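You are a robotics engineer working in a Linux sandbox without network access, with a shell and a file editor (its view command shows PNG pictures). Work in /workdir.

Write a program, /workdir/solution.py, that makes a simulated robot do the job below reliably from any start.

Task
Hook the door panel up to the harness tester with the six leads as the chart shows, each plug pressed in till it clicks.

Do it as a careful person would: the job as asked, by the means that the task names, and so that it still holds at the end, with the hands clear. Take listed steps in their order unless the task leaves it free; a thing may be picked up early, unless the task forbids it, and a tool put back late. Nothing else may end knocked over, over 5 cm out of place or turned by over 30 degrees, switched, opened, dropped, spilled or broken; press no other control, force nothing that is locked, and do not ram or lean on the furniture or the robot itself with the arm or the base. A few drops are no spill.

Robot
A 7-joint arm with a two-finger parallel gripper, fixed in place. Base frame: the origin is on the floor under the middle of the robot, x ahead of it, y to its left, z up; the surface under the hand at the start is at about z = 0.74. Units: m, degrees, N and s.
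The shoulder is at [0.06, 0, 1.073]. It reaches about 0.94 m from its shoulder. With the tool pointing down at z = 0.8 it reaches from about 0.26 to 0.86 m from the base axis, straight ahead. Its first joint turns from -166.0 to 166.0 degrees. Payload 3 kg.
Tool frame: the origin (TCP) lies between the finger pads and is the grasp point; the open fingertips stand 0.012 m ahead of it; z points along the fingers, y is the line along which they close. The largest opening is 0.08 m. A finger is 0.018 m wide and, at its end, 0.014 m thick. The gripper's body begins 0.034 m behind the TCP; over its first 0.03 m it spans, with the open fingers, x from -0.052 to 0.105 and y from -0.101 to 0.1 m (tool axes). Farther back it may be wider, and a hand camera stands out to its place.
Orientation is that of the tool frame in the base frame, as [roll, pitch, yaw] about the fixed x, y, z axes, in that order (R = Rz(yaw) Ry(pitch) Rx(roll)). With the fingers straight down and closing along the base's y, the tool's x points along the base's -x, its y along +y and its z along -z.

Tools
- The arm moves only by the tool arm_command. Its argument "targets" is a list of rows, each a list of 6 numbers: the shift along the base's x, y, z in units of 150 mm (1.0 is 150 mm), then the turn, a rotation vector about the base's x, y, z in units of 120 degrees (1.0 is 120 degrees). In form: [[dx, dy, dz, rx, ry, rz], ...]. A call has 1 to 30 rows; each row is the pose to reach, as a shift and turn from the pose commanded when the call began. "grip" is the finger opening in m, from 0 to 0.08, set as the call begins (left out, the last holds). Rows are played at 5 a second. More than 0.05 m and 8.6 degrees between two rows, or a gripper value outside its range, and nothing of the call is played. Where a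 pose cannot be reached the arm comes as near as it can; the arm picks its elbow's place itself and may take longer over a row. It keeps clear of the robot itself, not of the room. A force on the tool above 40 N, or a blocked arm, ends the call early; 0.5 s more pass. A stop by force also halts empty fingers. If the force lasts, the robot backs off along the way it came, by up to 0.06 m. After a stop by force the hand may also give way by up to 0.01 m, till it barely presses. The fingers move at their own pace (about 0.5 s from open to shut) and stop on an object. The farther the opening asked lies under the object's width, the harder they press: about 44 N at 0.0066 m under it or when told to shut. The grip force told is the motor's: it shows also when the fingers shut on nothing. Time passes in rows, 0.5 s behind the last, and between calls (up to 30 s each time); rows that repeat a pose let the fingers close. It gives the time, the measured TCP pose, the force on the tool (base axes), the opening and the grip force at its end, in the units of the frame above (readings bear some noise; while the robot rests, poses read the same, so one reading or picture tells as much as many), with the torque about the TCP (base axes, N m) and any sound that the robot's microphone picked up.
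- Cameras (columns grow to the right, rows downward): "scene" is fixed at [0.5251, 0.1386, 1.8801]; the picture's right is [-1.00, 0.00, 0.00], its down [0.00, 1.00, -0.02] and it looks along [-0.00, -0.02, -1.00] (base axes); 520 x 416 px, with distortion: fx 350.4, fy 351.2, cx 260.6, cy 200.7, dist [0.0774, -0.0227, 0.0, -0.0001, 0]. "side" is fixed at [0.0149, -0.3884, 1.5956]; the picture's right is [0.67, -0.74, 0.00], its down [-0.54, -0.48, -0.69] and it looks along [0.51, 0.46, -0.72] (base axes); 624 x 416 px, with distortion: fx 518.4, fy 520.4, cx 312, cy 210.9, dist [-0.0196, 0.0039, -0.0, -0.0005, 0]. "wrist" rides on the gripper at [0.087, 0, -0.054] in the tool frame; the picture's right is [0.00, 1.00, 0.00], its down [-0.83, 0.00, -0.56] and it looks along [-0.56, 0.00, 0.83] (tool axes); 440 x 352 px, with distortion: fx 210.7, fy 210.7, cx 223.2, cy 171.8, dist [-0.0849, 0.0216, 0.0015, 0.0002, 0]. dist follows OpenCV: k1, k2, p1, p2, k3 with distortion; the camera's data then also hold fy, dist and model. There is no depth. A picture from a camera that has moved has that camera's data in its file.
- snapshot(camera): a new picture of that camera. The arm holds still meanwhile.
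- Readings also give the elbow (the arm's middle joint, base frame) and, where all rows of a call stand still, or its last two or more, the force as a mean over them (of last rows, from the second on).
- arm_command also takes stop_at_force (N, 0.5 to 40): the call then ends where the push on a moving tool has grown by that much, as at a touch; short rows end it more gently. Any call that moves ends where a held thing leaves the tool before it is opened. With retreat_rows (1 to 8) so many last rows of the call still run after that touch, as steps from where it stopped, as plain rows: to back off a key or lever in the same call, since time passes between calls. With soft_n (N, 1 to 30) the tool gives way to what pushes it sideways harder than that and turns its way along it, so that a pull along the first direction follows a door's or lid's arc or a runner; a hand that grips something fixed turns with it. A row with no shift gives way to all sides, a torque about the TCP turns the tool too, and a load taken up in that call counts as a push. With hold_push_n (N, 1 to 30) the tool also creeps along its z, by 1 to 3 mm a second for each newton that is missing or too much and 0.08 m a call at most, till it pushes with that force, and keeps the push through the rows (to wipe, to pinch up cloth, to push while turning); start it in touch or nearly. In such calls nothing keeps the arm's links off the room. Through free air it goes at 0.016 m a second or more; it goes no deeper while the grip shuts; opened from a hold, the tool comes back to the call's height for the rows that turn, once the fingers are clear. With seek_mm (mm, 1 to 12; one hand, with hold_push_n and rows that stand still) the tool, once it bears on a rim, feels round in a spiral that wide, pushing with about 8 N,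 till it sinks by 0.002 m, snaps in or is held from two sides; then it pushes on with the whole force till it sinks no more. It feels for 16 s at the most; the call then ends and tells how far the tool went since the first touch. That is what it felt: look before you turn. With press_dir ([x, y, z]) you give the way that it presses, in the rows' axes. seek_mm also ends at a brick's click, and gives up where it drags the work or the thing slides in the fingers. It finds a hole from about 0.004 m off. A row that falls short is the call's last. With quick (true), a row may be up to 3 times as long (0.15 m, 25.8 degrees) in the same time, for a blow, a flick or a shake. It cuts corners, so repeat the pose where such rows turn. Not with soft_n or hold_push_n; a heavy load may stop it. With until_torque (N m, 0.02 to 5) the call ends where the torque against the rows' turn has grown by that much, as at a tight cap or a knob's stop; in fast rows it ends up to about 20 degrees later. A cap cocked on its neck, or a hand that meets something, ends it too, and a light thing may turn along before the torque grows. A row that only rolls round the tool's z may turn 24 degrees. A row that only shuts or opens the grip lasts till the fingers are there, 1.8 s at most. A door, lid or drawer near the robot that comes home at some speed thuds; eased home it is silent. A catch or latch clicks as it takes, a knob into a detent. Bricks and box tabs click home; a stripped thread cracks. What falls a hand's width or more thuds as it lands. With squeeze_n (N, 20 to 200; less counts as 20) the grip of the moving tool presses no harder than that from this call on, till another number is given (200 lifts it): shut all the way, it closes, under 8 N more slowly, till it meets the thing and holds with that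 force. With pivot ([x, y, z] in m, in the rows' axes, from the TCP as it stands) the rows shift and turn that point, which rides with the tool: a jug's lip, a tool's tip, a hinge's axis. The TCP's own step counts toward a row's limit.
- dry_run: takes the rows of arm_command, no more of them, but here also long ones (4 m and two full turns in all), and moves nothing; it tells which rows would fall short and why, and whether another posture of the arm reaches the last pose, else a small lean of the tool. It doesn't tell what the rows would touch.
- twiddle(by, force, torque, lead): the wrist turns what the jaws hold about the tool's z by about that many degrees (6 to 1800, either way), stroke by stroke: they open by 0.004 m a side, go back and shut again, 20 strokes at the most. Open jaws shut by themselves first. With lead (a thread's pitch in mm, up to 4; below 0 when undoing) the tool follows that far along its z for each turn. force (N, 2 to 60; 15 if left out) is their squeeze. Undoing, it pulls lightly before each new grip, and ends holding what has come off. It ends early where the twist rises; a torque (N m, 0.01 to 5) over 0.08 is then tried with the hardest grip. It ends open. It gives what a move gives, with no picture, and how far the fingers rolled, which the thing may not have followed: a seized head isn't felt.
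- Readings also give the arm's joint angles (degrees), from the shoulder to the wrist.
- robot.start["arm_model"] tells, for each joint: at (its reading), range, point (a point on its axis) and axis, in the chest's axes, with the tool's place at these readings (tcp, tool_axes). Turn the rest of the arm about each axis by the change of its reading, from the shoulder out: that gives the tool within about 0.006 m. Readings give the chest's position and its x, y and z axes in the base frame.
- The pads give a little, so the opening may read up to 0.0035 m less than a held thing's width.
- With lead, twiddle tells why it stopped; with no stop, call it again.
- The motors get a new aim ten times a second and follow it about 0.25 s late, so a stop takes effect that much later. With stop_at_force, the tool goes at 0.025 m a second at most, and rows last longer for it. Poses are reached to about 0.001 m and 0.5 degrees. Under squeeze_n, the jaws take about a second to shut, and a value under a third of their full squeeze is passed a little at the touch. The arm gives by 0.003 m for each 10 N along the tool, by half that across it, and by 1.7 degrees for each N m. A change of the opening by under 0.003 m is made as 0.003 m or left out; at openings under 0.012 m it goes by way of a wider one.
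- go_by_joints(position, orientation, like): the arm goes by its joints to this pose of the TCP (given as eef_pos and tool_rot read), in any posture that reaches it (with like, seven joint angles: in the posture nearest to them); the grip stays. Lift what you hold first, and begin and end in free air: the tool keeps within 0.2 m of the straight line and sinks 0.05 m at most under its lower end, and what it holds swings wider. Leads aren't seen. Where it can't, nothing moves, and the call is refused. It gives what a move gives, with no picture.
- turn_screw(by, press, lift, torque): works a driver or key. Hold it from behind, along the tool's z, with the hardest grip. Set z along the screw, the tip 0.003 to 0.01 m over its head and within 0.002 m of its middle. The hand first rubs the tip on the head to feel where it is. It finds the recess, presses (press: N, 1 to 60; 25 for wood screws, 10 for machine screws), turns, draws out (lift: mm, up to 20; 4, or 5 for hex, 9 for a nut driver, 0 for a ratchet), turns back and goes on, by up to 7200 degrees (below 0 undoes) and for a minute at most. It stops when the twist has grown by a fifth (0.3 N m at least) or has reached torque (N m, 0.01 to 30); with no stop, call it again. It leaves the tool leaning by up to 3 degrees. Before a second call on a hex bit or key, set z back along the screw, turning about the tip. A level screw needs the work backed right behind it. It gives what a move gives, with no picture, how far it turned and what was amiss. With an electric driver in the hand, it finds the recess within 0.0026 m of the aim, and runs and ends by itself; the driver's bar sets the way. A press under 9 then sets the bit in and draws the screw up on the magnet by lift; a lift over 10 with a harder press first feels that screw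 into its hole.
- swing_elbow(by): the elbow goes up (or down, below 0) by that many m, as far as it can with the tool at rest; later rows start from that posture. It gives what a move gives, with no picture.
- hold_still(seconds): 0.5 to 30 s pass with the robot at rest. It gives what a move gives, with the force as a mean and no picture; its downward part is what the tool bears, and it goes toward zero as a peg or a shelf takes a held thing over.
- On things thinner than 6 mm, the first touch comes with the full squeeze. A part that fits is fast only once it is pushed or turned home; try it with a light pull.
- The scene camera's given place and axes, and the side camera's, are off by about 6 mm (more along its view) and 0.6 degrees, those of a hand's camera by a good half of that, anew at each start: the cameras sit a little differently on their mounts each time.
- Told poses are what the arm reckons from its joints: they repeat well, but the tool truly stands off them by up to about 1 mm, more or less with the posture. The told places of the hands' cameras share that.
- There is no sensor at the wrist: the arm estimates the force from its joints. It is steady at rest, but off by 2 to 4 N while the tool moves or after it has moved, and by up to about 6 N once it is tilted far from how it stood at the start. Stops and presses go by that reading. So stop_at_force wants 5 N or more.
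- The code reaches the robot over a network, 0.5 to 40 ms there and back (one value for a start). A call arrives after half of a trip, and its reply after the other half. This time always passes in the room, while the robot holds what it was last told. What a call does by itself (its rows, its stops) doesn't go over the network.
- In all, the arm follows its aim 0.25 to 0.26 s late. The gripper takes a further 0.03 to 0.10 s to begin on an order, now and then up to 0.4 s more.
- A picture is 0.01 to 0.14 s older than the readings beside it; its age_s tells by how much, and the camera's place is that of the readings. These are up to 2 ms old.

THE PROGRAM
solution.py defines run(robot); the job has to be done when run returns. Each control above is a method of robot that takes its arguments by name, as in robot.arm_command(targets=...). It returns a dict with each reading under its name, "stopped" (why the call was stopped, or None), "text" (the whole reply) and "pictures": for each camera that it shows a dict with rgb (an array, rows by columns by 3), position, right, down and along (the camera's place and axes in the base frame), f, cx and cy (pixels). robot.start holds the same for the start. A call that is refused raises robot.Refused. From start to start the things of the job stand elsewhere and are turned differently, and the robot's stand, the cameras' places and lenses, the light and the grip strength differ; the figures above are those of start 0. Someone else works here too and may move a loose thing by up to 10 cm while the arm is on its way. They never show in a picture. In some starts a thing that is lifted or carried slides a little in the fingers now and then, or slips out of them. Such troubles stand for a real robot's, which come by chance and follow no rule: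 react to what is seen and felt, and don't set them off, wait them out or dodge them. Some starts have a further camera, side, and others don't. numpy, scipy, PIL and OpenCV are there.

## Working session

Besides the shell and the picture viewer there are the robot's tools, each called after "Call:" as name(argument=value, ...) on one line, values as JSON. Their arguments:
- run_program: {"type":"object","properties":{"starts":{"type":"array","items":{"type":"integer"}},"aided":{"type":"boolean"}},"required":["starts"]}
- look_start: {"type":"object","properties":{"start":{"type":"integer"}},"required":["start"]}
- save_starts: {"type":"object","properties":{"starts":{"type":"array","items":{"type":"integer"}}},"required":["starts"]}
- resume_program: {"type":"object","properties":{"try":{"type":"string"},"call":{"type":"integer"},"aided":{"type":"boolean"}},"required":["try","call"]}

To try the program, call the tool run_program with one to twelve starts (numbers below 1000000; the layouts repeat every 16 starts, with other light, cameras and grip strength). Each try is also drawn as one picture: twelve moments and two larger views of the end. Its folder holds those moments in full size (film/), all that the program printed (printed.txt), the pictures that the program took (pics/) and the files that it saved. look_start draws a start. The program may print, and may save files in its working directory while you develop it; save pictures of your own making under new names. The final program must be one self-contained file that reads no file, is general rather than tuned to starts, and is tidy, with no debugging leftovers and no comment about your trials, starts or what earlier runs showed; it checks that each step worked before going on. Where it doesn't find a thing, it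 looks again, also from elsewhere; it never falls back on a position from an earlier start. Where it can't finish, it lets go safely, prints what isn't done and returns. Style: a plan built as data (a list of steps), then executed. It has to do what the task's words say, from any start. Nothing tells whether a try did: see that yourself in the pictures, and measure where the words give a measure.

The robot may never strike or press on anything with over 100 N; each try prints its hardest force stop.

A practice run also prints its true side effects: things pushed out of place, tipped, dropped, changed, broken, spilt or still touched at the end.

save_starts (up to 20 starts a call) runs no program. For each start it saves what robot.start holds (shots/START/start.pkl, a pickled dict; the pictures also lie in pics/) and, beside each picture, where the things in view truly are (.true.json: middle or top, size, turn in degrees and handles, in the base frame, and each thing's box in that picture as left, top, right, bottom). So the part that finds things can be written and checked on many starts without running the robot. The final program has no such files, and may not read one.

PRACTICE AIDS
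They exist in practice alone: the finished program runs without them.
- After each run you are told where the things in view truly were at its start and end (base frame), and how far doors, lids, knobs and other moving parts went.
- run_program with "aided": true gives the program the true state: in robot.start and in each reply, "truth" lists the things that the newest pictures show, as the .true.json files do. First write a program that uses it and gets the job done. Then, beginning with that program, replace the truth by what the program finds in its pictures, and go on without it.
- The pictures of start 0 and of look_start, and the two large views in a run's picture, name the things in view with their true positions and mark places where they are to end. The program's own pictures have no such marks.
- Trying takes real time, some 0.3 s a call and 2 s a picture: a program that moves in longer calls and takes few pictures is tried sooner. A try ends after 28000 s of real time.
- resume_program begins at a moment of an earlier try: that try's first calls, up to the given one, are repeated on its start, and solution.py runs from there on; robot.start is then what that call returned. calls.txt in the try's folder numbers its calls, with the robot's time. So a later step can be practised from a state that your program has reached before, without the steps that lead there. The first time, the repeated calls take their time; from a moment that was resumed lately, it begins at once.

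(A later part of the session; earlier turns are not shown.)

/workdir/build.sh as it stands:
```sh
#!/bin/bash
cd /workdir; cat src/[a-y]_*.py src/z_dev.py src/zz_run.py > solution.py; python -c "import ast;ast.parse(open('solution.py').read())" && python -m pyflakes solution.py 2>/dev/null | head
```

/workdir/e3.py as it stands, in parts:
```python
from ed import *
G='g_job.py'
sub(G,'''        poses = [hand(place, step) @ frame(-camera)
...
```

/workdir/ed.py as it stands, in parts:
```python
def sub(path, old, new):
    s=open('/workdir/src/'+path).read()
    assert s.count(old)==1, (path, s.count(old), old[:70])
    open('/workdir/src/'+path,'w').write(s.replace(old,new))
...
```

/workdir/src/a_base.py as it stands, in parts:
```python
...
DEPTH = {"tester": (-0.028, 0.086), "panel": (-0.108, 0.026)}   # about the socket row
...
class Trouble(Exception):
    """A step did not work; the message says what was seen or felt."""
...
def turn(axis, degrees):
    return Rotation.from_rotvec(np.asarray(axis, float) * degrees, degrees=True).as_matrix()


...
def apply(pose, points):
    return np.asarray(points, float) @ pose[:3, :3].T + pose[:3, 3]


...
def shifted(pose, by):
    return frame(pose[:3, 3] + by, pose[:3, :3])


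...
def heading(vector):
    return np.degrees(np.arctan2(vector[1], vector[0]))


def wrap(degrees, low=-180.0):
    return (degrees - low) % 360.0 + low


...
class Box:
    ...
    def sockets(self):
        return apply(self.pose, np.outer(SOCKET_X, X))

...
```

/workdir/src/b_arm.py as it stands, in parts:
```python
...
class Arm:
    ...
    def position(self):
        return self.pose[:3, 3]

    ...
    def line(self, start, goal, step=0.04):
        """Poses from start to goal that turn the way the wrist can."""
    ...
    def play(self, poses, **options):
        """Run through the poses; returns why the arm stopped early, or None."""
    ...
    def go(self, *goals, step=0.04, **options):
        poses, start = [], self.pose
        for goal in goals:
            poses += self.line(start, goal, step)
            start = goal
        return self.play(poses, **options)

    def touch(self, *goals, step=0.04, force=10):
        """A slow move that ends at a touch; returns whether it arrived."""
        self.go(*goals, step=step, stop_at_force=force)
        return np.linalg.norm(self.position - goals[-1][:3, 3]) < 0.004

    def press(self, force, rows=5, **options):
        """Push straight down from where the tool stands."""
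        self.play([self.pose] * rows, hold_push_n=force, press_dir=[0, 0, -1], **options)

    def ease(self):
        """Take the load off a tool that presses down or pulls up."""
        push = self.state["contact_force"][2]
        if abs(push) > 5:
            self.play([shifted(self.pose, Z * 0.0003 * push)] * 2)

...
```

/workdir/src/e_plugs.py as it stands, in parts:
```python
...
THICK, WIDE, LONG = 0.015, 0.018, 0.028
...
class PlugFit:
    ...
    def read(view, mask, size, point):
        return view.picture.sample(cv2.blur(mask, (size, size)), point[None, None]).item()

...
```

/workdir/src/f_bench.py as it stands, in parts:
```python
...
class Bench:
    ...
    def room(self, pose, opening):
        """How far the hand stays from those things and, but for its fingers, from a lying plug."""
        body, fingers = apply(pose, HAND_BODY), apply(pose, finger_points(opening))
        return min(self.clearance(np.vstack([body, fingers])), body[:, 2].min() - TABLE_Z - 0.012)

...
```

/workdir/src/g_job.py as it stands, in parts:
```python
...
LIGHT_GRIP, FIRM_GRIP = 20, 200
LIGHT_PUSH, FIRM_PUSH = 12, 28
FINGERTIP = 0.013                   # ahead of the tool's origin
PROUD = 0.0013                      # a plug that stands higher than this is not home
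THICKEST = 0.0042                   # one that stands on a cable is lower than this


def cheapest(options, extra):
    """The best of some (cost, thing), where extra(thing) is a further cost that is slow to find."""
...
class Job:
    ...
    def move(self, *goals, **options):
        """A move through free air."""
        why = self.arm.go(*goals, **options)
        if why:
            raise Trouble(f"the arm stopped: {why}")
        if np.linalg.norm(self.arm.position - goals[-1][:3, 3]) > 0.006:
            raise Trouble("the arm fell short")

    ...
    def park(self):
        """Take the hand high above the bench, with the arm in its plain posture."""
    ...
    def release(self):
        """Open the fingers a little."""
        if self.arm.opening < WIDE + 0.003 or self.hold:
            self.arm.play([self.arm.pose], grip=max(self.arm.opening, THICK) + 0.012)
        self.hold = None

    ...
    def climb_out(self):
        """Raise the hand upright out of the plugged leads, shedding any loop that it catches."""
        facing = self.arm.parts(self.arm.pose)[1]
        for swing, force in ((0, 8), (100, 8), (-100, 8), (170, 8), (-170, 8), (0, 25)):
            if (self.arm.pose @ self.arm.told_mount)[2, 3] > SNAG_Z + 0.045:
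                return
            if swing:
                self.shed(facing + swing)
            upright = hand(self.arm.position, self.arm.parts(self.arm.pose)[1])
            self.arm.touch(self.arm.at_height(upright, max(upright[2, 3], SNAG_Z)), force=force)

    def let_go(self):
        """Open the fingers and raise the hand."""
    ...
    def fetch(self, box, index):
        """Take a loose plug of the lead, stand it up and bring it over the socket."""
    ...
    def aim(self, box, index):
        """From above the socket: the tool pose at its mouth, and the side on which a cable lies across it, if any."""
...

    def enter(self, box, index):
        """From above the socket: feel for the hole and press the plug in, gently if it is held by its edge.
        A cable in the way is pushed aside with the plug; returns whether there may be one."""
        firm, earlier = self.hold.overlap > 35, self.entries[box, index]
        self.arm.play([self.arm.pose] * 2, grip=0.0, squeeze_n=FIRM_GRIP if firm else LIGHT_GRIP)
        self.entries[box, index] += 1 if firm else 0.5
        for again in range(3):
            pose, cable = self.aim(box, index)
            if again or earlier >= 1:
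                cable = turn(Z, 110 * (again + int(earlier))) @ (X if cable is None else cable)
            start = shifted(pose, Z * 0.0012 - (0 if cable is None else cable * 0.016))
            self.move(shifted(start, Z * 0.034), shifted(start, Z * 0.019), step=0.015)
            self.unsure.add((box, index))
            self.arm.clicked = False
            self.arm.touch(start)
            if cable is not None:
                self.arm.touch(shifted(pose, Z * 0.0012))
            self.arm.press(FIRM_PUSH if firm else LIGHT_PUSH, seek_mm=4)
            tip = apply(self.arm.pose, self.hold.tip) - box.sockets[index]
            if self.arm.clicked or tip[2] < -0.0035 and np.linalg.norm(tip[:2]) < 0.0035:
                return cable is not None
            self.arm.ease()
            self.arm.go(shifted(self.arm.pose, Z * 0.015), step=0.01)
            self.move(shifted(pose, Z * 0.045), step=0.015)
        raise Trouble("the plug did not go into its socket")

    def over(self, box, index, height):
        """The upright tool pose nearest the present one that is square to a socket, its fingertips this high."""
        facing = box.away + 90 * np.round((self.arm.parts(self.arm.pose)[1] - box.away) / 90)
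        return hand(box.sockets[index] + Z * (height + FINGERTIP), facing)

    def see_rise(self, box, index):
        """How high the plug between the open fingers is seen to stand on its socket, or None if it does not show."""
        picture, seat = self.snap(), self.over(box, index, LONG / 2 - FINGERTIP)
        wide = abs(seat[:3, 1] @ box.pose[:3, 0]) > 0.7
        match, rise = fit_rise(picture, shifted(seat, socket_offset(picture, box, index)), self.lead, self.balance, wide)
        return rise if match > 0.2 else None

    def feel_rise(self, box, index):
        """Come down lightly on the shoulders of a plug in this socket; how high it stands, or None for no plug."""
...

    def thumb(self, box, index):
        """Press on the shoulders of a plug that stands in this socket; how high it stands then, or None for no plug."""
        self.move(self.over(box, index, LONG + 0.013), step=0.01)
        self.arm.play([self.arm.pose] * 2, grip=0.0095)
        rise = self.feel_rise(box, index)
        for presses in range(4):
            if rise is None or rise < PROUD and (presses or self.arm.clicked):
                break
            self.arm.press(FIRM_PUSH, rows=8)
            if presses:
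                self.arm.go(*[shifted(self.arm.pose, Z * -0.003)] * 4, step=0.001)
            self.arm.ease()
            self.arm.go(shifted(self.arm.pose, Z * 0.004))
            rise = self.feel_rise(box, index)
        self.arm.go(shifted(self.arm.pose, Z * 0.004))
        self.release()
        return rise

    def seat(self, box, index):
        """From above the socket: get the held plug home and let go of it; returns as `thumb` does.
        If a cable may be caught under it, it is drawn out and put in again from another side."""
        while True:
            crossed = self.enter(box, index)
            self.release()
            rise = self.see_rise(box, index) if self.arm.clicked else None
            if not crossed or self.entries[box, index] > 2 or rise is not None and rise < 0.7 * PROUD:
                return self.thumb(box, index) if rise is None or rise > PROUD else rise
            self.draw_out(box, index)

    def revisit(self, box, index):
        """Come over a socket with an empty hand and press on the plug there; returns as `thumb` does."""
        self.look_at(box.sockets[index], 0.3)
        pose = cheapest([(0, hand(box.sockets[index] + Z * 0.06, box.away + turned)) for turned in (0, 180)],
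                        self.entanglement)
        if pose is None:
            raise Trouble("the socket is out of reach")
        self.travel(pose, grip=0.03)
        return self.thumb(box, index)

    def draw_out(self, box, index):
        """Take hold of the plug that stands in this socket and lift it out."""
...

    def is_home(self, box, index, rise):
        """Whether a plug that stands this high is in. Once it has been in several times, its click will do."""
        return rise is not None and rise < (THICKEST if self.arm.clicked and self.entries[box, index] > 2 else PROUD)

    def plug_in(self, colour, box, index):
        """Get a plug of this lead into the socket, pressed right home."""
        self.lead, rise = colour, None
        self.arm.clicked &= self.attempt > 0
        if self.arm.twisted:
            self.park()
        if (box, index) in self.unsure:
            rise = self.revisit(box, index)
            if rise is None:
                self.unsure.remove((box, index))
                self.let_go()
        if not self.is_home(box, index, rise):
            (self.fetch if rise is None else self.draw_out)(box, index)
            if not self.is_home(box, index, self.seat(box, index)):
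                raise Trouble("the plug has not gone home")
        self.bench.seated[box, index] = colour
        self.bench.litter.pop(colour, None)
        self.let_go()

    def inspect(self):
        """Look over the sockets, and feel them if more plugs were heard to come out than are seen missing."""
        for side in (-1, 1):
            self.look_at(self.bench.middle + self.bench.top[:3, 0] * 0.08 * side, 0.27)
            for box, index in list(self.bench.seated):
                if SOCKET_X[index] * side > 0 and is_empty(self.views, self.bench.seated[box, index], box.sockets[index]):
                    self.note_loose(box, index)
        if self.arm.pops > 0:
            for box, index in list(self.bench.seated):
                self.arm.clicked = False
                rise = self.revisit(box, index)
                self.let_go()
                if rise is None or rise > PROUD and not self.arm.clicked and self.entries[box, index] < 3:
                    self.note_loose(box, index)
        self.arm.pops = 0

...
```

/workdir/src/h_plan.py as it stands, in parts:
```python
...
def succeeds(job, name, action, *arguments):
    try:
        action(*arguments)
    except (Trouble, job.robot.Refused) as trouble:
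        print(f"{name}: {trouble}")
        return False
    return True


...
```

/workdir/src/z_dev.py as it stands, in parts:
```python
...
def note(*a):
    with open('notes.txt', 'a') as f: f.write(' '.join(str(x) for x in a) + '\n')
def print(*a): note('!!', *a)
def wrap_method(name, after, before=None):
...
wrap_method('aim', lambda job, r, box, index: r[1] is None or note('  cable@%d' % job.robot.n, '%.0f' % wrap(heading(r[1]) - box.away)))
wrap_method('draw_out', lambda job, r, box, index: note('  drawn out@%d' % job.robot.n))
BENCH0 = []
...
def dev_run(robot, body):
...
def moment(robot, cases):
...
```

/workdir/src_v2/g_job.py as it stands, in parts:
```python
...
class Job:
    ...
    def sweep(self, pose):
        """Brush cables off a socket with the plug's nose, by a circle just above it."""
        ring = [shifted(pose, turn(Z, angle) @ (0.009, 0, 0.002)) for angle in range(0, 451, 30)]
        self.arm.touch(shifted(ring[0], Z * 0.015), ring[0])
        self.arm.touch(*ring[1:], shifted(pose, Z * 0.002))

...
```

View /workdir/v/show.png

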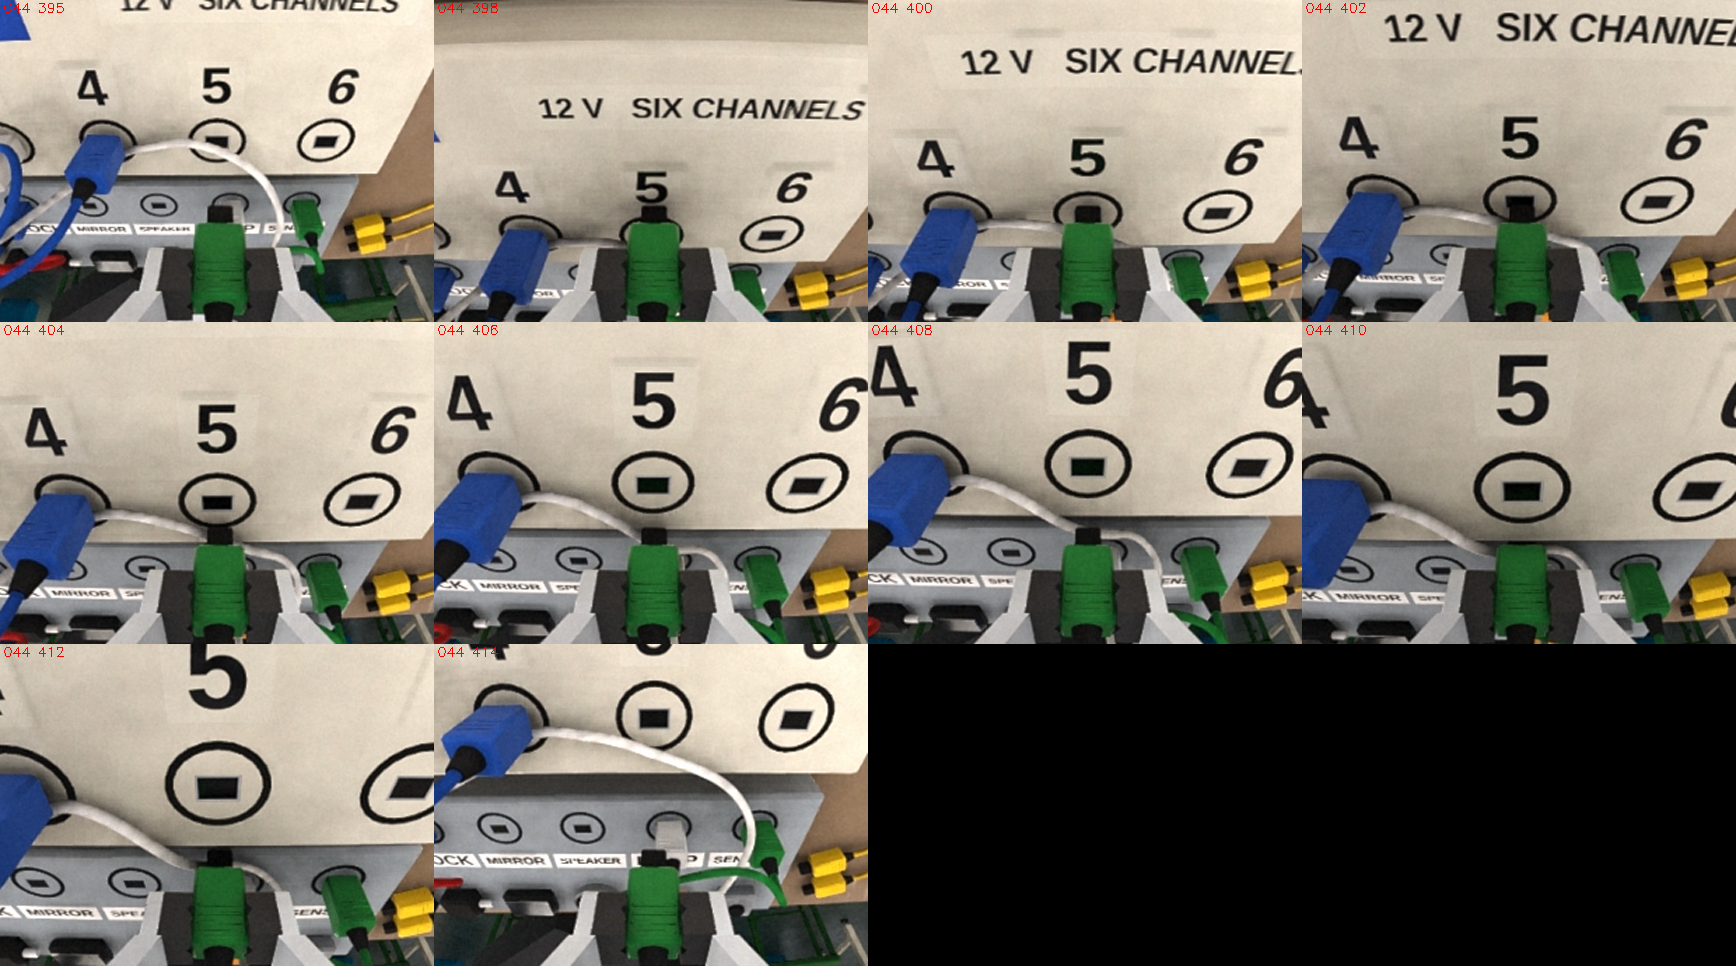

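```bash
cd /workdir && cat > src/zz_run.py <<'EOF'
CASES = [(32, 378, 7), (34, 394, 7), (39, 475, 10), (30, 308, 7), (39, 296, 7), (35, 308, 7)]
def exp(robot):
    job, box, index = moment(robot, CASES); arm = job.arm
    job.enter(box, index); job.release()
    t0 = robot.clock
    for wait in (0, 2, 4, 8, 15, 30):
        if wait: robot.hold_still(seconds=wait)
        note('t %.1f' % (robot.clock - t0)); job.see_rise(box, index)
    job.thumb(box, index)
    t0 = robot.clock
    arm.touch(job.over(box, index, LONG - 0.016))
    for wait in (0, 4, 8, 15):
        if wait: robot.hold_still(seconds=wait)
        note('t %.1f' % (robot.clock - t0)); job.see_rise(box, index)
def run(robot): dev_run(robot, exp)
EOF
./build.sh
```

```text
(no output)
```

Call:
resume_program(try="031_start32", call=378, aided=true)

```text
start 32: the program ran to its end; ended at 930 s after 51 calls; force stops 0; side effects: hk blue lead is still touched; picture: runs/045_start32/film.png
truly, at the start (base frame, m): red lead middle [0.433, 0.527, 0.745]; red plug middle [0.411, 0.418, 0.747], turned 69.0 degrees; red plug middle [0.451, 0.417, 0.747], turned -1.0 degrees; green lead middle [0.494, 0.555, 0.744]; green plug middle [0.529, 0.455, 0.747], turned -42.0 degrees; green plug middle [0.565, 0.463, 0.747], turned 117.0 degrees; white lead middle [0.645, 0.487, 0.743]; white plug middle [0.603, 0.382, 0.747], turned -175.0 degrees; white plug middle [0.642, 0.374, 0.747], turned -60.0 degrees; yellow lead middle [0.483, -0.266, 0.743]; yellow plug middle [0.46, -0.156, 0.747], turned 95.0 degrees; yellow plug middle [0.5, -0.155, 0.747], turned -156.0 degrees; orange lead middle [0.439, -0.184, 0.744]; orange plug middle [0.439, -0.072, 0.747], turned 70.0 degrees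; orange plug middle [0.478, -0.083, 0.747], turned 105.0 degrees; blue lead middle [0.723, -0.23, 0.743]
truly, at the end (base frame, m): red lead middle [0.498, 0.21, 0.853]; red plug middle [0.497, 0.287, 0.783], turned -7.0 degrees; green lead middle [0.531, 0.025, 0.826]; green plug middle [0.578, 0.056, 0.811], turned -179.0 degrees; green plug middle [0.464, 0.009, 0.783], turned -4.0 degrees; white lead middle [0.534, 0.08, 0.819]; white plug middle [0.471, 0.065, 0.783], turned -5.0 degrees; white plug middle [0.575, 0.169, 0.809], turned -178.0 degrees; yellow lead middle [0.483, -0.266, 0.743]; yellow plug middle [0.46, -0.156, 0.747], turned 95.0 degrees; yellow plug middle [0.5, -0.155, 0.747], turned 176.0 degrees; orange lead middle [0.439, -0.184, 0.744]; orange plug middle [0.439, -0.072, 0.747], turned 69.0 degrees; orange plug middle [0.478, -0.083, 0.747], turned 105.0 degrees; blue lead middle [0.572, 0.19, 0.824]; blue plug middle [0.491, 0.231, 0.783], turned -9.0 degrees
```

Call:
resume_program(try="031_start34", call=394, aided=true)

```text
start 34: the program ran to its end; ended at 908 s after 41 calls; force stops 0; side effects: hk green lead is still touched; hk blue lead is still touched; picture: runs/046_start34/film.png
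truly, at the start (base frame, m): red lead middle [0.047, 0.524, 0.743]; red plug middle [0.067, 0.414, 0.747], turned -125.0 degrees; red plug middle [0.105, 0.428, 0.747], turned -30.0 degrees; green lead middle [0.15, 0.627, 0.745]; green plug middle [0.175, 0.527, 0.747], turned 43.0 degrees; green plug middle [0.221, 0.531, 0.747], turned 33.0 degrees; white lead middle [0.163, 0.657, 0.744]; white plug middle [0.242, 0.577, 0.748], turned -37.0 degrees; white plug middle [0.264, 0.609, 0.747], turned 130.0 degrees; yellow lead middle [0.54, 0.044, 0.743]; yellow plug middle [0.43, 0.069, 0.747], turned -3.0 degrees; yellow plug middle [0.446, 0.106, 0.747], turned -61.0 degrees; orange lead middle [0.682, 0.093, 0.743]; orange plug middle [0.583, 0.147, 0.747], turned -19.0 degrees; orange plug middle [0.608, 0.178, 0.747], turned -77.0 degrees; blue lead middle [0.692, 0.251, 0.743]
truly, at the end (base frame, m): red lead middle [0.314, 0.4, 0.84]; red plug middle [0.351, 0.455, 0.809], turned -139.0 degrees; red plug middle [0.255, 0.427, 0.783], turned 43.0 degrees; green lead middle [0.418, 0.291, 0.815]; green plug middle [0.444, 0.222, 0.783], turned -135.0 degrees; green plug middle [0.466, 0.33, 0.811], turned 42.0 degrees; white lead middle [0.422, 0.319, 0.816]; white plug middle [0.406, 0.263, 0.783], turned 44.0 degrees; white plug middle [0.389, 0.413, 0.809], turned -136.0 degrees; yellow lead middle [0.54, 0.044, 0.743]; yellow plug middle [0.43, 0.069, 0.747], turned -3.0 degrees; yellow plug middle [0.446, 0.106, 0.747], turned -62.0 degrees; orange lead middle [0.677, 0.102, 0.743]; orange plug middle [0.581, 0.164, 0.747], turned 89.0 degrees; orange plug middle [0.606, 0.182, 0.747], turned 104.0 degrees; blue lead middle [0.377, 0.4, 0.844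]
```

```bash
cd /workdir && cat runs/04[56]*/notes.txt
```

```text
  hold@380 [-1.7, 0.1, 9.1] 8 w1 ov204 guess [-2.0, 9.0] 10 match 0.27 used | err [-0.4, 0.1, 0.8] tilt 2 true 2
  cable@380 179
   call 384 exp/enter F [2, 1, 1] stopped in row 5: it sank and bears again, or is held from two sides;   [1.2, -0.6, -6.5]
t 0.0
  looks@386 True match 0.29 rise 1.2 true [1]
t 2.6
  looks@388 True match 0.28 rise 1.2 true [1]
t 7.2
  looks@390 True match 0.28 rise 1.3 true [1]
t 15.8
  looks@392 True match 0.28 rise 1.2 true [1]
t 31.4
  looks@394 False match 0.28 rise 1.3 true [2]
t 62.0
  looks@396 False match 0.27 rise 1.7 true [2]
   call 399 thumb/feel_rise/touch F [2, 1, 1] stopped in row 13: the force on the tool changed by as much as was ask  []
  felt@399 2.5
   call 400 exp/thumb F [-8, 1, 28]   []
   call 401 exp/thumb/ease F [-2, 1, 10]   []
   call 403 thumb/feel_rise/touch F [0, 2, 1] stopped in row 5: the force on the tool changed by as much as was aske  []
  felt@403 2.5
   call 404 exp/thumb F [-8, 1, 29]   []
   call 405 exp/thumb F [-13, 0, 37]   []
   call 406 exp/thumb/ease F [-2, 2, 12]   []
   call 408 thumb/feel_rise/touch F [1, 2, 2] stopped in row 4: the force on the tool changed by as much as was aske  []
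  felt@408 2.3
   call 409 exp/thumb F [-7, 2, 28]   []
   call 410 exp/thumb F [-11, 1, 33]   []
   call 411 exp/thumb/ease F [-2, 3, 13]   []
   call 413 thumb/feel_rise/touch F [0, 2, 3] stopped in row 5: the force on the tool changed by as much as was aske  []
  felt@413 2.2
   call 414 exp/thumb F [-8, 2, 27]   []
   call 415 exp/thumb F [-10, 1, 34]   []
   call 416 exp/thumb/ease F [-2, 2, 11]   []
   call 418 thumb/feel_rise/touch F [1, 2, 2] stopped in row 4: the force on the tool changed by as much as was aske  []
  felt@418 2.2
t 1.4
  looks@422 True match 0.28 rise 1.0 true [2]
t 6.0
  looks@424 True match 0.29 rise 1.1 true [2]
t 14.5
  looks@426 True match 0.28 rise 1.3 true [2]
t 30.1
  looks@428 False match 0.29 rise 1.4 true [2]
END seated 7 t 930 cpu 1
  hold@396 [-1.6, 0.2, 11.3] 7 w1 ov176 guess [-2.0, 9.0] 10 match 0.34 used | err [-0.5, 1.4, 0.8] tilt 3 true 3
  cable@396 153
   call 400 exp/enter F [1, 1, 8] stopped in row 5: it sank and bears again, or is held from two sides;  snap [-0.1, -1.4, -9.3]
t 0.0
  looks@402 False match 0.30 rise 1.4 true [2]
t 2.7
  looks@404 False match 0.30 rise 1.4 true [2]
t 7.3
  looks@406 False match 0.31 rise 1.4 true [2]
t 15.9
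  looks@408 False match 0.30 rise 1.5 true [2]
t 31.5
  looks@410 False match 0.29 rise 1.6 true [2]
t 62.1
  looks@412 False match 0.28 rise 1.7 true [2]
   call 415 thumb/feel_rise/touch F [3, -1, 4] stopped in row 11: the force on the tool changed by as much as was ask  []
  felt@415 2.8
   call 416 exp/thumb F [-5, -3, 28]   []
   call 419 thumb/feel_rise/touch F [1, 2, 2] stopped in row 4: the force on the tool changed by as much as was aske  []
  felt@419 1.8
   call 420 exp/thumb F [-7, -4, 27]   []
   call 421 exp/thumb F [-10, -4, 33]   []
   call 422 exp/thumb/ease F [-4, 0, 12]   []
   call 424 thumb/feel_rise/touch F [2, 1, 3] stopped in row 4: the force on the tool changed by as much as was aske  []
  felt@424 1.0
t 1.4
  looks@428 True match 0.30 rise 0.6 true [1]
t 6.0
  looks@430 True match 0.29 rise 0.7 true [2]
t 14.6
  looks@432 True match 0.29 rise 0.7 true [2]
t 30.3
  looks@434 True match 0.28 rise 0.8 true [2]
END seated 7 t 908 cpu 1
```

```bash
cd /workdir && cat runs/031_start*/notes.txt | awk '/^==/{s=$2} /looks@/{print s, $4, $6, $8}' | python -c "
import sys,collections
d=collections.defaultdict(list)
for l in sys.stdin:
    c,m,r,t=l.split()[:4]
    d[t].append((float(r),float(m),c[0]))
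for t in d: print(t,len(d[t]),' '.join('%.1f%s%s'%(r,c,'' if m>0.2 else '?') for r,m,c in sorted(d[t])))
"; for d in runs/031_start*; do awk -v d=$d '/^==/{s=$2" "$3" "$4; printf "\n%s %s: ", d, s} /felt@/{printf "felt %s, ", $2} /looks@/{printf "saw %s(%s)%s, ", $6,$4,$8} /cable@/{printf "C "} /drawn/{printf "OUT "} /snap/{printf "snap "}' $d/notes.txt | grep felt; done
```

```text
[0] 101 -1.0o -0.7y -0.5g? -0.5w -0.5g -0.5o -0.5r -0.5o -0.5o -0.5r -0.4w? -0.4o -0.4w -0.4y -0.3w -0.3r -0.3o -0.3o -0.3r -0.3r -0.2y? -0.2w -0.2g -0.2w -0.2g -0.2o -0.2r -0.2r -0.2y -0.2r -0.2y -0.1w? -0.1w -0.1y -0.1r -0.1y -0.1y -0.1o -0.1r -0.1y -0.1r -0.1r -0.0g? -0.0w? -0.0w? -0.0g? 0.0w -0.0w -0.0w -0.0w -0.0g 0.0g -0.0g -0.0w 0.0o -0.0o 0.0y 0.0o -0.0r -0.0r 0.0r 0.1w? 0.1w? 0.1w 0.1g 0.1o 0.1w 0.1y 0.1r 0.1o 0.1y 0.1y 0.2g 0.2o 0.2o 0.2y 0.3o? 0.3w? 0.3w? 0.3o 0.3y 0.3g 0.3g 0.3o 0.3o 0.4g? 0.4g 0.5y 0.5w 0.5y 0.5o 0.5r 0.7w 0.7y 1.0w? 1.0o 2.0r? 3.1g? 6.4r? 10.1g? 10.2o?
[] 17 -0.8b -0.3b -0.3b -0.3b -0.2b -0.2b -0.1b -0.1b -0.0b 0.1b 0.2b 0.2b 0.2b 0.3b 0.3b 0.5b 0.5b
[2] 3 1.9r 2.3y 2.4w
[1] 6 0.5o 0.6g 0.9g? 1.0o 1.4y 2.3o
[3] 1 3.5g
runs/031_start28 white panel 5: felt None, snap saw -0.0(0.29)[0], 
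runs/031_start28 white tester 3: snap saw 0.3(0.12)[0], felt -0.1, 
runs/031_start28 blue panel 2: felt None, snap saw 0.3(0.27)[], 
runs/031_start28 green panel 6: felt 1.8, snap felt 0.3, 
runs/031_start28 green tester 5: felt 4.5, snap felt -0.0, 
runs/031_start28 orange panel 4: felt 0.0, 
runs/031_start29 white panel 5: snap saw 0.1(0.19)[0], felt -0.5, 
runs/031_start29 white tester 3: C snap saw 2.4(0.21)[2], OUT C snap saw 1.0(0.17)[0], felt -0.5, 
runs/031_start29 blue tester 4: felt 4.6, snap felt -0.9, 
runs/031_start29 green panel 6: C snap saw 0.4(0.14)[0], OUT C snap saw -0.5(0.14)[0], OUT C snap saw -0.0(0.15)[0], felt -1.2, 
runs/031_start29 green tester 5: snap saw 10.1(0.10)[0], felt -0.4, 
runs/031_start29 yellow tester 1: C OUT C OUT C C felt 3.1, snap felt -0.7, 
runs/031_start29 yellow panel 3: felt 1.1, snap felt -1.0, 
runs/031_start29 red panel 1: felt None, snap saw -0.3(0.32)[0], felt 4.3, felt 1.8, felt 1.7, felt 1.9, felt -0.9, felt 3.2, felt 2.4, felt 2.5, felt 2.4, felt 2.3, felt 11.5, felt 0.9, felt 13.7, felt 13.2, felt 12.8, felt 11.8, felt 12.1, felt 9.8, felt 2.8, felt 2.8, felt 0.1, felt 2.7, felt -1.1, felt 3.6, felt 1.2, felt 8.6, felt 1.6, felt 1.1, felt -0.8, felt -0.9, felt -1.0, felt -1.1, felt -0.9, felt -1.0, felt -0.7, felt -1.2, 
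runs/031_start29 blue tester 4: felt 12.2, felt 11.0, felt 11.2, felt 11.6, felt 10.8, 
runs/031_start29 blue tester 4: felt 13.1, felt 12.3, felt 11.1, felt 11.4, felt 10.7, 
runs/031_start29 blue tester 4: felt 13.1, felt 11.9, felt 11.4, felt 11.1, felt 11.0, 
runs/031_start30 red panel 1: felt 3.9, snap felt -0.0, 
runs/031_start30 red tester 2: felt 5.8, snap felt -0.1, 
runs/031_start30 green panel 6: felt 1.7, snap felt -0.0, 
runs/031_start30 green tester 5: C OUT C snap saw 0.9(0.19)[1], OUT felt 2.5, felt 1.5, felt 1.8, felt 1.9, felt 1.9, 
runs/031_start30 green tester 5: felt 2.1, snap felt -0.4, 
runs/031_start31 white tester 3: felt None, 
runs/031_start31 white tester 3: snap saw 0.1(0.19)[0], OUT snap saw -0.4(0.18)[0], felt -0.3, 
runs/031_start31 red panel 1: felt 4.7, snap felt -0.1, 
runs/031_start31 yellow tester 1: felt 4.9, snap felt -0.3, 
runs/031_start32 blue panel 2: felt 6.0, snap felt -0.4, 
runs/031_start32 green tester 5: felt None, 
runs/031_start32 green tester 5: C OUT C felt 3.0, felt 2.6, snap felt 2.4, felt 2.4, felt 2.6, 
runs/031_start32 yellow tester 1: snap saw 1.4(0.31)[1], felt 1.4, felt 0.4, 
runs/031_start32 orange tester 6: C OUT snap saw 2.3(0.26)[1], felt 1.9, felt 0.1, 
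runs/031_start34 white tester 3: felt 5.0, felt 4.8, felt 4.3, felt 4.2, felt 4.1, 
runs/031_start34 white tester 3: felt 4.3, felt 4.2, felt 3.9, felt 3.7, snap felt 0.2, 
runs/031_start34 blue tester 4: felt 2.1, snap felt 2.4, felt 2.4, felt 0.9, 
runs/031_start34 red panel 1: felt 3.9, felt 3.8, snap felt -0.4, 
runs/031_start34 green tester 5: C OUT C snap saw 3.5(0.35)[3], OUT C snap saw 3.1(0.20)[0], felt -0.3, 
runs/031_start35 white tester 3: snap saw -0.0(0.16)[0], felt -0.1, 
runs/031_start35 blue tester 4: felt 3.1, snap felt -0.7, 
runs/031_start35 green tester 5: felt 2.7, snap felt 0.7, 
runs/031_start36 green panel 6: snap saw -0.0(0.20)[0], felt 0.3, 
runs/031_start36 green tester 5: felt 7.3, felt 5.1, snap felt 0.2, 
runs/031_start36 yellow tester 1: felt 5.2, snap felt 0.2, 
runs/031_start37 white tester 3: snap saw -0.0(0.18)[0], felt -0.2, 
runs/031_start37 blue tester 4: felt 4.9, felt 4.2, felt 3.9, felt 3.3, snap felt -0.0, 
runs/031_start37 red tester 2: felt 5.4, snap felt -0.5, 
runs/031_start38 white tester 3: snap saw 0.3(0.19)[0], felt 0.6, 
runs/031_start38 blue panel 2: felt 4.6, snap felt 0.2, 
runs/031_start38 red tester 2: felt 5.0, felt 4.7, felt 3.6, snap felt 0.4, 
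runs/031_start38 green tester 5: felt 2.9, snap felt 0.5, 
runs/031_start38 yellow panel 3: felt None, C OUT snap saw 0.3(0.23)[0], 
runs/031_start39 blue tester 4: C OUT C OUT C felt 5.6, snap felt -0.3, 
runs/031_start39 red tester 2: felt 1.8, snap felt 0.1, 
runs/031_start39 yellow tester 1: felt 6.2, snap felt -0.4, 
runs/031_start39 orange tester 6: C snap saw 0.3(0.12)[0], OUT C OUT C felt 2.1, felt 2.3, felt 2.2, felt 2.1, felt 2.0, 
runs/031_start39 orange tester 6: felt 2.2, felt 2.2, felt 2.1, felt 2.1, felt 2.0, OUT C snap saw 1.0(0.28)[1], 
```

```bash
cd /workdir && cat ed.py && cp -r src src_v5 && cat > e1.py <<'EOF'
from ed import *
f='g_job.py'
sub(f,'''PROUD = 0.0013                      # a plug that stands higher than this is not home
THICKEST = 0.0042                   # one that stands on a cable is lower than this
''','''SKIM = 0.0012                       # the plug's nose passes this far over a box
FLUSH = 0.0006                      # a plug that stands higher than this may have a cable under it
PROUD = 0.0013                      # one that stands higher than this is not right home
LATCHED = 0.0042                    # and one that stands higher than this has come out of its catch
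ENTRIES = 4                         # how often a plug is put in to get it flush
''')
s=open('src/'+f).read()
a=s.index('    def enter(self, box, index):'); b=s.index('    def over(self, box, index, height):')
s=s[:a]+'''    def sweep(self, box, pose, cable, swept):
        """Draw the held plug's nose across the socket at this pose, another way than before: over the edge
        that faces the other box, so that a cable drops off it, or else well back. Returns the way taken."""
        edge, options = min(DEPTH[box.name], key=abs), []
        for over, angle in itertools.product((True, False), (0, 35, -35)):
            way = turn(Z, angle + 180 * (over != (edge > 0))) @ box.pose[:3, 1]
            reach = (abs(edge) + 0.006) / np.cos(np.radians(angle))
            stops = [(-0.02, SKIM), (reach, SKIM)] + over * [(reach, -0.008), (reach + 0.011, -0.012)]
            cost = 1.5 * sum(max(way @ other, 0) for other in swept) - 0.5 * way @ cable - over
            options.append((cost, (way, [shifted(pose, way * along + Z * up) for along, up in stops])))

        def extra(option):
            poses = option[1]
            poses = self.arm.line(poses[0], poses[1], 0.015) + poses
            return 0 if all(self.bench.room(pose, self.hold.width) > 0.002 for pose in poses) else np.inf

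        best = cheapest(options, extra)
        if best is None:
            return cable
        way, poses = best
        self.move(shifted(poses[0], Z * 0.034), shifted(poses[0], Z * 0.019), step=0.015)
        self.arm.touch(*poses)
        self.arm.touch(shifted(self.arm.pose, Z * (pose[2, 3] + 0.03 - self.arm.position[2])))
        self.move(shifted(pose, Z * 0.045), shifted(pose, Z * 0.045), step=0.02)
        return way

    def clear(self, box, index):
        """From above the socket: sweep off any cable that is seen across it; returns as `aim` does."""
        (pose, cable), swept = self.aim(box, index), []
        while cable is not None and len(swept) < 3:
            swept.append(self.sweep(box, pose, cable, swept))
            pose, cable = self.aim(box, index)
        return pose, cable

    def enter(self, box, index):
        """From above the socket: feel for the hole and press the plug in, gently if it is held by its edge.
        Where a cable may be in the way, the plug comes in from the side, from another one each time."""
        firm, earlier = self.hold.overlap > 35, self.entries[box, index]
        self.arm.play([self.arm.pose] * 2, grip=0.0, squeeze_n=FIRM_GRIP if firm else LIGHT_GRIP)
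        self.entries[box, index] += 1
        for tries in range(earlier, earlier + 3):
            pose, cable = self.clear(box, index)
            if tries:
                cable = turn(Z, 110 * (tries - 1)) @ (box.pose[:3, 1] if cable is None else -cable)
            start = shifted(pose, Z * SKIM - (0 if cable is None else cable * 0.016))
            self.move(shifted(start, Z * 0.034), shifted(start, Z * 0.019), step=0.015)
            self.unsure.add((box, index))
            self.arm.clicked = False
            self.arm.touch(start)
            if cable is not None:
                self.arm.touch(shifted(pose, Z * SKIM))
            self.arm.press(FIRM_PUSH if firm else LIGHT_PUSH, seek_mm=4)
            tip = apply(self.arm.pose, self.hold.tip) - box.sockets[index]
            if self.arm.clicked or tip[2] < -0.0035 and np.linalg.norm(tip[:2]) < 0.0035:
                return
            self.arm.ease()
            self.arm.go(shifted(self.arm.pose, Z * 0.015), step=0.01)
            self.move(shifted(pose, Z * 0.045), step=0.015)
        raise Trouble("the plug did not go into its socket")

'''+s[b:]
a=s.index('    def thumb(self, box, index):'); b=s.index('    def revisit(self, box, index):')
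s=s[:a]+'''    def thumb(self, box, index):
        """Press ever harder on the shoulders of a plug that stands in this socket, until it has clicked.
        Returns how high it stands then, or None for no plug."""
        self.move(self.over(box, index, LONG + 0.013), step=0.01)
        self.arm.play([self.arm.pose] * 2, grip=0.0095)
        rise = self.feel_rise(box, index)
        for further in (0, 0.003, 0.004, 0.005):
            if rise is None or rise < (LATCHED if self.arm.clicked else PROUD if further else -np.inf):
                break
            self.arm.press(FIRM_PUSH, rows=8)
            if further and not self.arm.clicked:
                self.arm.go(*[shifted(self.arm.pose, Z * -further)] * 4, step=0.001)
            self.arm.ease()
            self.arm.go(shifted(self.arm.pose, Z * 0.004))
            rise = self.feel_rise(box, index)
        self.arm.go(shifted(self.arm.pose, Z * 0.004))
        self.release()
        return rise

    def seat(self, box, index):
        """From above the socket: get the held plug in and let go of it; returns as `thumb` does."""
        self.enter(box, index)
        self.release()
        rise = self.see_rise(box, index) if self.arm.clicked else None
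        return self.thumb(box, index) if rise is None or rise > FLUSH else rise

'''+s[b:]
a=s.index('    def is_home(self, box, index, rise):'); b=s.index('    def inspect(self):')
s=s[:a]+'''    def is_home(self, box, index, rise):
        """Whether a plug that stands this high is in. The oftener it has been put in, the less flush it need be."""
        entries = self.entries[box, index]
        return rise < (LATCHED if entries >= ENTRIES and self.arm.clicked else PROUD if entries > 2 else FLUSH + 0.0002)

    def plug_in(self, colour, box, index):
        """Get a plug of this lead into the socket, pressed right home with nothing caught under it."""
        self.lead, rise = colour, None
        self.arm.clicked &= self.attempt > 0
        if self.arm.twisted:
            self.park()
        if (box, index) in self.unsure:
            rise = self.revisit(box, index)
        if rise is None:
            self.unsure.discard((box, index))
            self.let_go()
            self.fetch(box, index)
            rise = self.seat(box, index)
        for _ in range(ENTRIES - 1):
            if rise is not None and not self.is_home(box, index, rise):
                self.draw_out(box, index)
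                rise = self.seat(box, index)
        if rise is None or not self.is_home(box, index, rise):
            raise Trouble("the plug has not gone home")
        self.bench.seated[box, index] = colour
        self.bench.litter.pop(colour, None)
        self.let_go()

'''+s[b:]
open('src/'+f,'w').write(s)
sub(f,"if rise is None or rise > PROUD and not self.arm.clicked and self.entries[box, index] < 3:","if rise is None or rise > PROUD and not self.arm.clicked and self.entries[box, index] < ENTRIES:")
sub('z_dev.py',"wrap_method('draw_out',","wrap_method('sweep', lambda job, r, box, *a: note('  swept@%d' % job.robot.n, '%.0f' % wrap(heading(r) - box.away)))\nwrap_method('draw_out',")
EOF
python e1.py && cat > src/zz_run.py <<'EOF'
CASES = [(32, 378, 7), (34, 394, 7), (39, 475, 10), (30, 308, 7), (39, 296, 7), (35, 308, 7)]
def exp(robot):
    job, box, index = moment(robot, CASES); arm = job.arm
    rise = job.seat(box, index)
    for _ in range(3):
        if not job.is_home(box, index, rise):
            job.draw_out(box, index); rise = job.seat(box, index)
    job.let_go()
def run(robot): dev_run(robot, exp)
EOF
./build.sh
```

```text
def sub(path, old, new):
    s=open('/workdir/src/'+path).read()
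    assert s.count(old)==1, (path, s.count(old), old[:70])
    open('/workdir/src/'+path,'w').write(s.replace(old,new))
def between(path, start, end, new):
    s=open('/workdir/src/'+path).read(); a=s.index(start); b=s.index(end,a) if end else len(s)
    open('/workdir/src/'+path,'w').write(s[:a]+new+s[b:])
```

Call:
resume_program(try="031_start32", call=378, aided=true)

```text
start 32: the program ran to its end; ended at 817 s after 16 calls; force stops 0; side effects: none; picture: runs/047_start32/film.png
truly, at the start (base frame, m): red lead middle [0.433, 0.527, 0.745]; red plug middle [0.411, 0.418, 0.747], turned 69.0 degrees; red plug middle [0.451, 0.417, 0.747], turned -1.0 degrees; green lead middle [0.494, 0.555, 0.744]; green plug middle [0.529, 0.455, 0.747], turned -42.0 degrees; green plug middle [0.565, 0.463, 0.747], turned 117.0 degrees; white lead middle [0.645, 0.487, 0.743]; white plug middle [0.603, 0.382, 0.747], turned -175.0 degrees; white plug middle [0.642, 0.374, 0.747], turned -60.0 degrees; yellow lead middle [0.483, -0.266, 0.743]; yellow plug middle [0.46, -0.156, 0.747], turned 95.0 degrees; yellow plug middle [0.5, -0.155, 0.747], turned -156.0 degrees; orange lead middle [0.439, -0.184, 0.744]; orange plug middle [0.439, -0.072, 0.747], turned 70.0 degrees; orange plug middle [0.478, -0.083, 0.747], turned 105.0 degrees; blue lead middle [0.723, -0.23, 0.743]
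truly, at the end (base frame, m): red lead middle [0.498, 0.21, 0.853]; red plug middle [0.497, 0.287, 0.783], turned -7.0 degrees; red plug middle [0.574, 0.225, 0.809], turned 0.0 degrees; green lead middle [0.531, 0.028, 0.825]; green plug middle [0.577, 0.056, 0.809], turned -179.0 degrees; green plug middle [0.464, 0.009, 0.783], turned -5.0 degrees; white lead middle [0.524, 0.099, 0.798]; white plug middle [0.471, 0.065, 0.783], turned -5.0 degrees; white plug middle [0.575, 0.168, 0.809], turned -178.0 degrees; yellow lead middle [0.483, -0.266, 0.743]; yellow plug middle [0.46, -0.156, 0.747], turned 95.0 degrees; yellow plug middle [0.5, -0.155, 0.747], turned 176.0 degrees; orange lead middle [0.439, -0.184, 0.744]; orange plug middle [0.439, -0.072, 0.747], turned 69.0 degrees; orange plug middle [0.478, -0.083, 0.747], turned 105.0 degrees; blue lead middle [0.572, 0.189, 0.825]
```

Call:
resume_program(try="031_start34", call=394, aided=true)

```text
start 34: the program ran to its end; ended at 809 s after 16 calls; force stops 0; side effects: none; picture: runs/048_start34/film.png
truly, at the start (base frame, m): red lead middle [0.047, 0.524, 0.743]; red plug middle [0.067, 0.414, 0.747], turned -125.0 degrees; red plug middle [0.105, 0.428, 0.747], turned -30.0 degrees; green lead middle [0.15, 0.627, 0.745]; green plug middle [0.175, 0.527, 0.747], turned 43.0 degrees; green plug middle [0.221, 0.531, 0.747], turned 33.0 degrees; white lead middle [0.163, 0.657, 0.744]; white plug middle [0.242, 0.577, 0.748], turned -37.0 degrees; white plug middle [0.264, 0.609, 0.747], turned 130.0 degrees; yellow lead middle [0.54, 0.044, 0.743]; yellow plug middle [0.43, 0.069, 0.747], turned -3.0 degrees; yellow plug middle [0.446, 0.106, 0.747], turned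 -61.0 degrees; orange lead middle [0.682, 0.093, 0.743]; orange plug middle [0.583, 0.147, 0.747], turned -19.0 degrees; orange plug middle [0.608, 0.178, 0.747], turned -77.0 degrees; blue lead middle [0.692, 0.251, 0.743]
truly, at the end (base frame, m): red lead middle [0.313, 0.399, 0.84]; red plug middle [0.351, 0.455, 0.809], turned -139.0 degrees; red plug middle [0.255, 0.427, 0.783], turned 43.0 degrees; green lead middle [0.411, 0.282, 0.835]; green plug middle [0.445, 0.222, 0.783], turned -136.0 degrees; green plug middle [0.464, 0.33, 0.809], turned 43.0 degrees; white lead middle [0.418, 0.324, 0.829]; white plug middle [0.406, 0.263, 0.783], turned 45.0 degrees; white plug middle [0.389, 0.413, 0.809], turned -137.0 degrees; yellow lead middle [0.54, 0.044, 0.743]; yellow plug middle [0.43, 0.069, 0.747], turned -3.0 degrees; yellow plug middle [0.446, 0.106, 0.747], turned -62.0 degrees; orange lead middle [0.677, 0.102, 0.743]; orange plug middle [0.581, 0.164, 0.747], turned 89.0 degrees; orange plug middle [0.606, 0.182, 0.747], turned 104.0 degrees; blue lead middle [0.378, 0.397, 0.845]
```

Call:
resume_program(try="031_start39", call=475, aided=true)

```text
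start 39: the program ran to its end; ended at 982 s after 16 calls; force stops 0; side effects: none; picture: runs/049_start39/film.png
truly, at the start (base frame, m): red lead middle [0.064, 0.615, 0.743]; red plug middle [0.168, 0.572, 0.747], turned 132.0 degrees; red plug middle [0.176, 0.612, 0.747], turned -143.0 degrees; green lead middle [0.192, 0.619, 0.743]; green plug middle [0.196, 0.508, 0.747], turned 80.0 degrees; green plug middle [0.227, 0.534, 0.747], turned -162.0 degrees; white lead middle [0.212, 0.743, 0.743]; white plug middle [0.283, 0.656, 0.747], turned -114.0 degrees; white plug middle [0.309, 0.687, 0.747], turned 1.0 degrees; yellow lead middle [0.635, 0.056, 0.744]; yellow plug middle [0.567, 0.145, 0.747], turned 40.0 degrees; yellow plug middle [0.592, 0.158, 0.747], turned -39.0 degrees; orange lead middle [0.615, 0.128, 0.743]; orange plug middle [0.543, 0.215, 0.747], turned 111.0 degrees; orange plug middle [0.578, 0.233, 0.747], turned 155.0 degrees; blue lead middle [0.818, 0.302, 0.743]
truly, at the end (base frame, m): red lead middle [0.326, 0.487, 0.876]; red plug middle [0.409, 0.527, 0.809], turned -137.0 degrees; red plug middle [0.286, 0.482, 0.783], turned 49.0 degrees; green lead middle [0.526, 0.337, 0.807]; green plug middle [0.527, 0.406, 0.811], turned -136.0 degrees; green plug middle [0.501, 0.304, 0.783], turned 52.0 degrees; white lead middle [0.477, 0.417, 0.816]; white plug middle [0.458, 0.34, 0.783], turned 53.0 degrees; white plug middle [0.448, 0.487, 0.809], turned 46.0 degrees; yellow lead middle [0.384, 0.502, 0.845]; yellow plug middle [0.37, 0.567, 0.809], turned -137.0 degrees; yellow plug middle [0.372, 0.411, 0.783], turned -129.0 degrees; orange lead middle [0.636, 0.391, 0.785]; orange plug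 middle [0.707, 0.273, 0.749], turned -163.0 degrees; orange plug middle [0.565, 0.366, 0.809], turned 44.0 degrees; blue lead middle [0.418, 0.479, 0.828]
```

```bash
cd /workdir && cat runs/04[789]*/notes.txt | cut -c1-170
```

```text
  hold@380 [-1.7, 0.1, 9.1] 8 w1 ov204 guess [-2.0, 9.0] 10 match 0.27 used | err [-0.4, 0.1, 0.8] tilt 2 true 2
  cable@380 179
  swept@384 -180
  hold@385 [-0.4, 0.0, 8.1] 9 w1 ov221 guess [-2.0, 9.0] 8 match 0.27 used | err [0.9, -0.1, -0.6] tilt 1 true 0
   call 388 exp/seat/enter F [0, 1, 0] stopped in row 5: it sank and bears again, or is held from two sides;  snap [1.0, -0.2, -8.5]
  looks@390 True match 0.27 rise -0.1 true [0]
END seated 7 t 817 cpu 1
  hold@396 [-1.6, 0.2, 11.3] 7 w1 ov176 guess [-2.0, 9.0] 10 match 0.34 used | err [-0.5, 1.4, 0.8] tilt 3 true 3
  cable@396 153
  swept@400 145
  hold@401 [-1.7, 0.2, 10.5] 6 w1 ov188 guess [-2.0, 11.0] 7 match 0.34 used | err [-0.6, 1.7, 0.1] tilt 0 true 1
   call 404 exp/seat/enter F [3, 1, 2] stopped in row 5: it sank and bears again, or is held from two sides;  snap [0.4, -0.5, -6.4]
  looks@406 True match 0.34 rise -0.2 true [0]
END seated 7 t 809 cpu 1
  hold@477 [-0.4, 0.2, 9.5] 6 w1 ov202 guess [-2.0, 9.0] 10 match 0.36 used | err [-0.6, -0.2, -0.5] tilt 4 true 3
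  cable@477 21
  swept@481 145
  hold@482 [-0.4, 0.5, 9.4] 6 w1 ov202 guess [-0.0, 10.0] 6 match 0.37 used | err [-0.1, 0.4, -0.2] tilt 1 true 1
   call 485 exp/seat/enter F [-2, -3, 1] stopped in row 5: it sank and bears again, or is held from two sides;  snap [-0.1, -0.3, -8.7]
  looks@487 True match 0.33 rise -1.0 true [0]
END seated 10 t 982 cpu 1
```

```bash
cd /workdir && cat > e1.py <<'EOF'
from ed import *
f='g_job.py'
sub(f,'''            if rise is None or rise < (LATCHED if self.arm.clicked else PROUD if further else -np.inf):
                break
''','''            if rise is None or self.arm.clicked and rise < LATCHED or further and rise < PROUD:
                break
''')
sub(f,'''        entries = self.entries[box, index]
        return rise < (LATCHED if entries >= ENTRIES and self.arm.clicked else PROUD if entries > 2 else FLUSH + 0.0002)
''','''        entries = self.entries[box, index]
        if entries >= ENTRIES and self.arm.clicked:
            return rise < LATCHED
        return rise < (FLUSH if entries < 2 else PROUD)
''')
sub(f,"FLUSH = 0.0006 ","FLUSH = 0.0007 ")
sub(f,"            if swing:\n","            if swing and self.bench:\n")
sub('h_plan.py',"except (Trouble, job.robot.Refused) as trouble:","except (Trouble, job.robot.Refused, ValueError, cv2.error) as trouble:")
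EOF
python e1.py; echo 'def run(robot): dev_run(robot, _run)' > src/zz_run.py; ./build.sh; df -h /workdir | tail -1
```

```text
/dev/vda        252G  2.0G   80G   3% /
```

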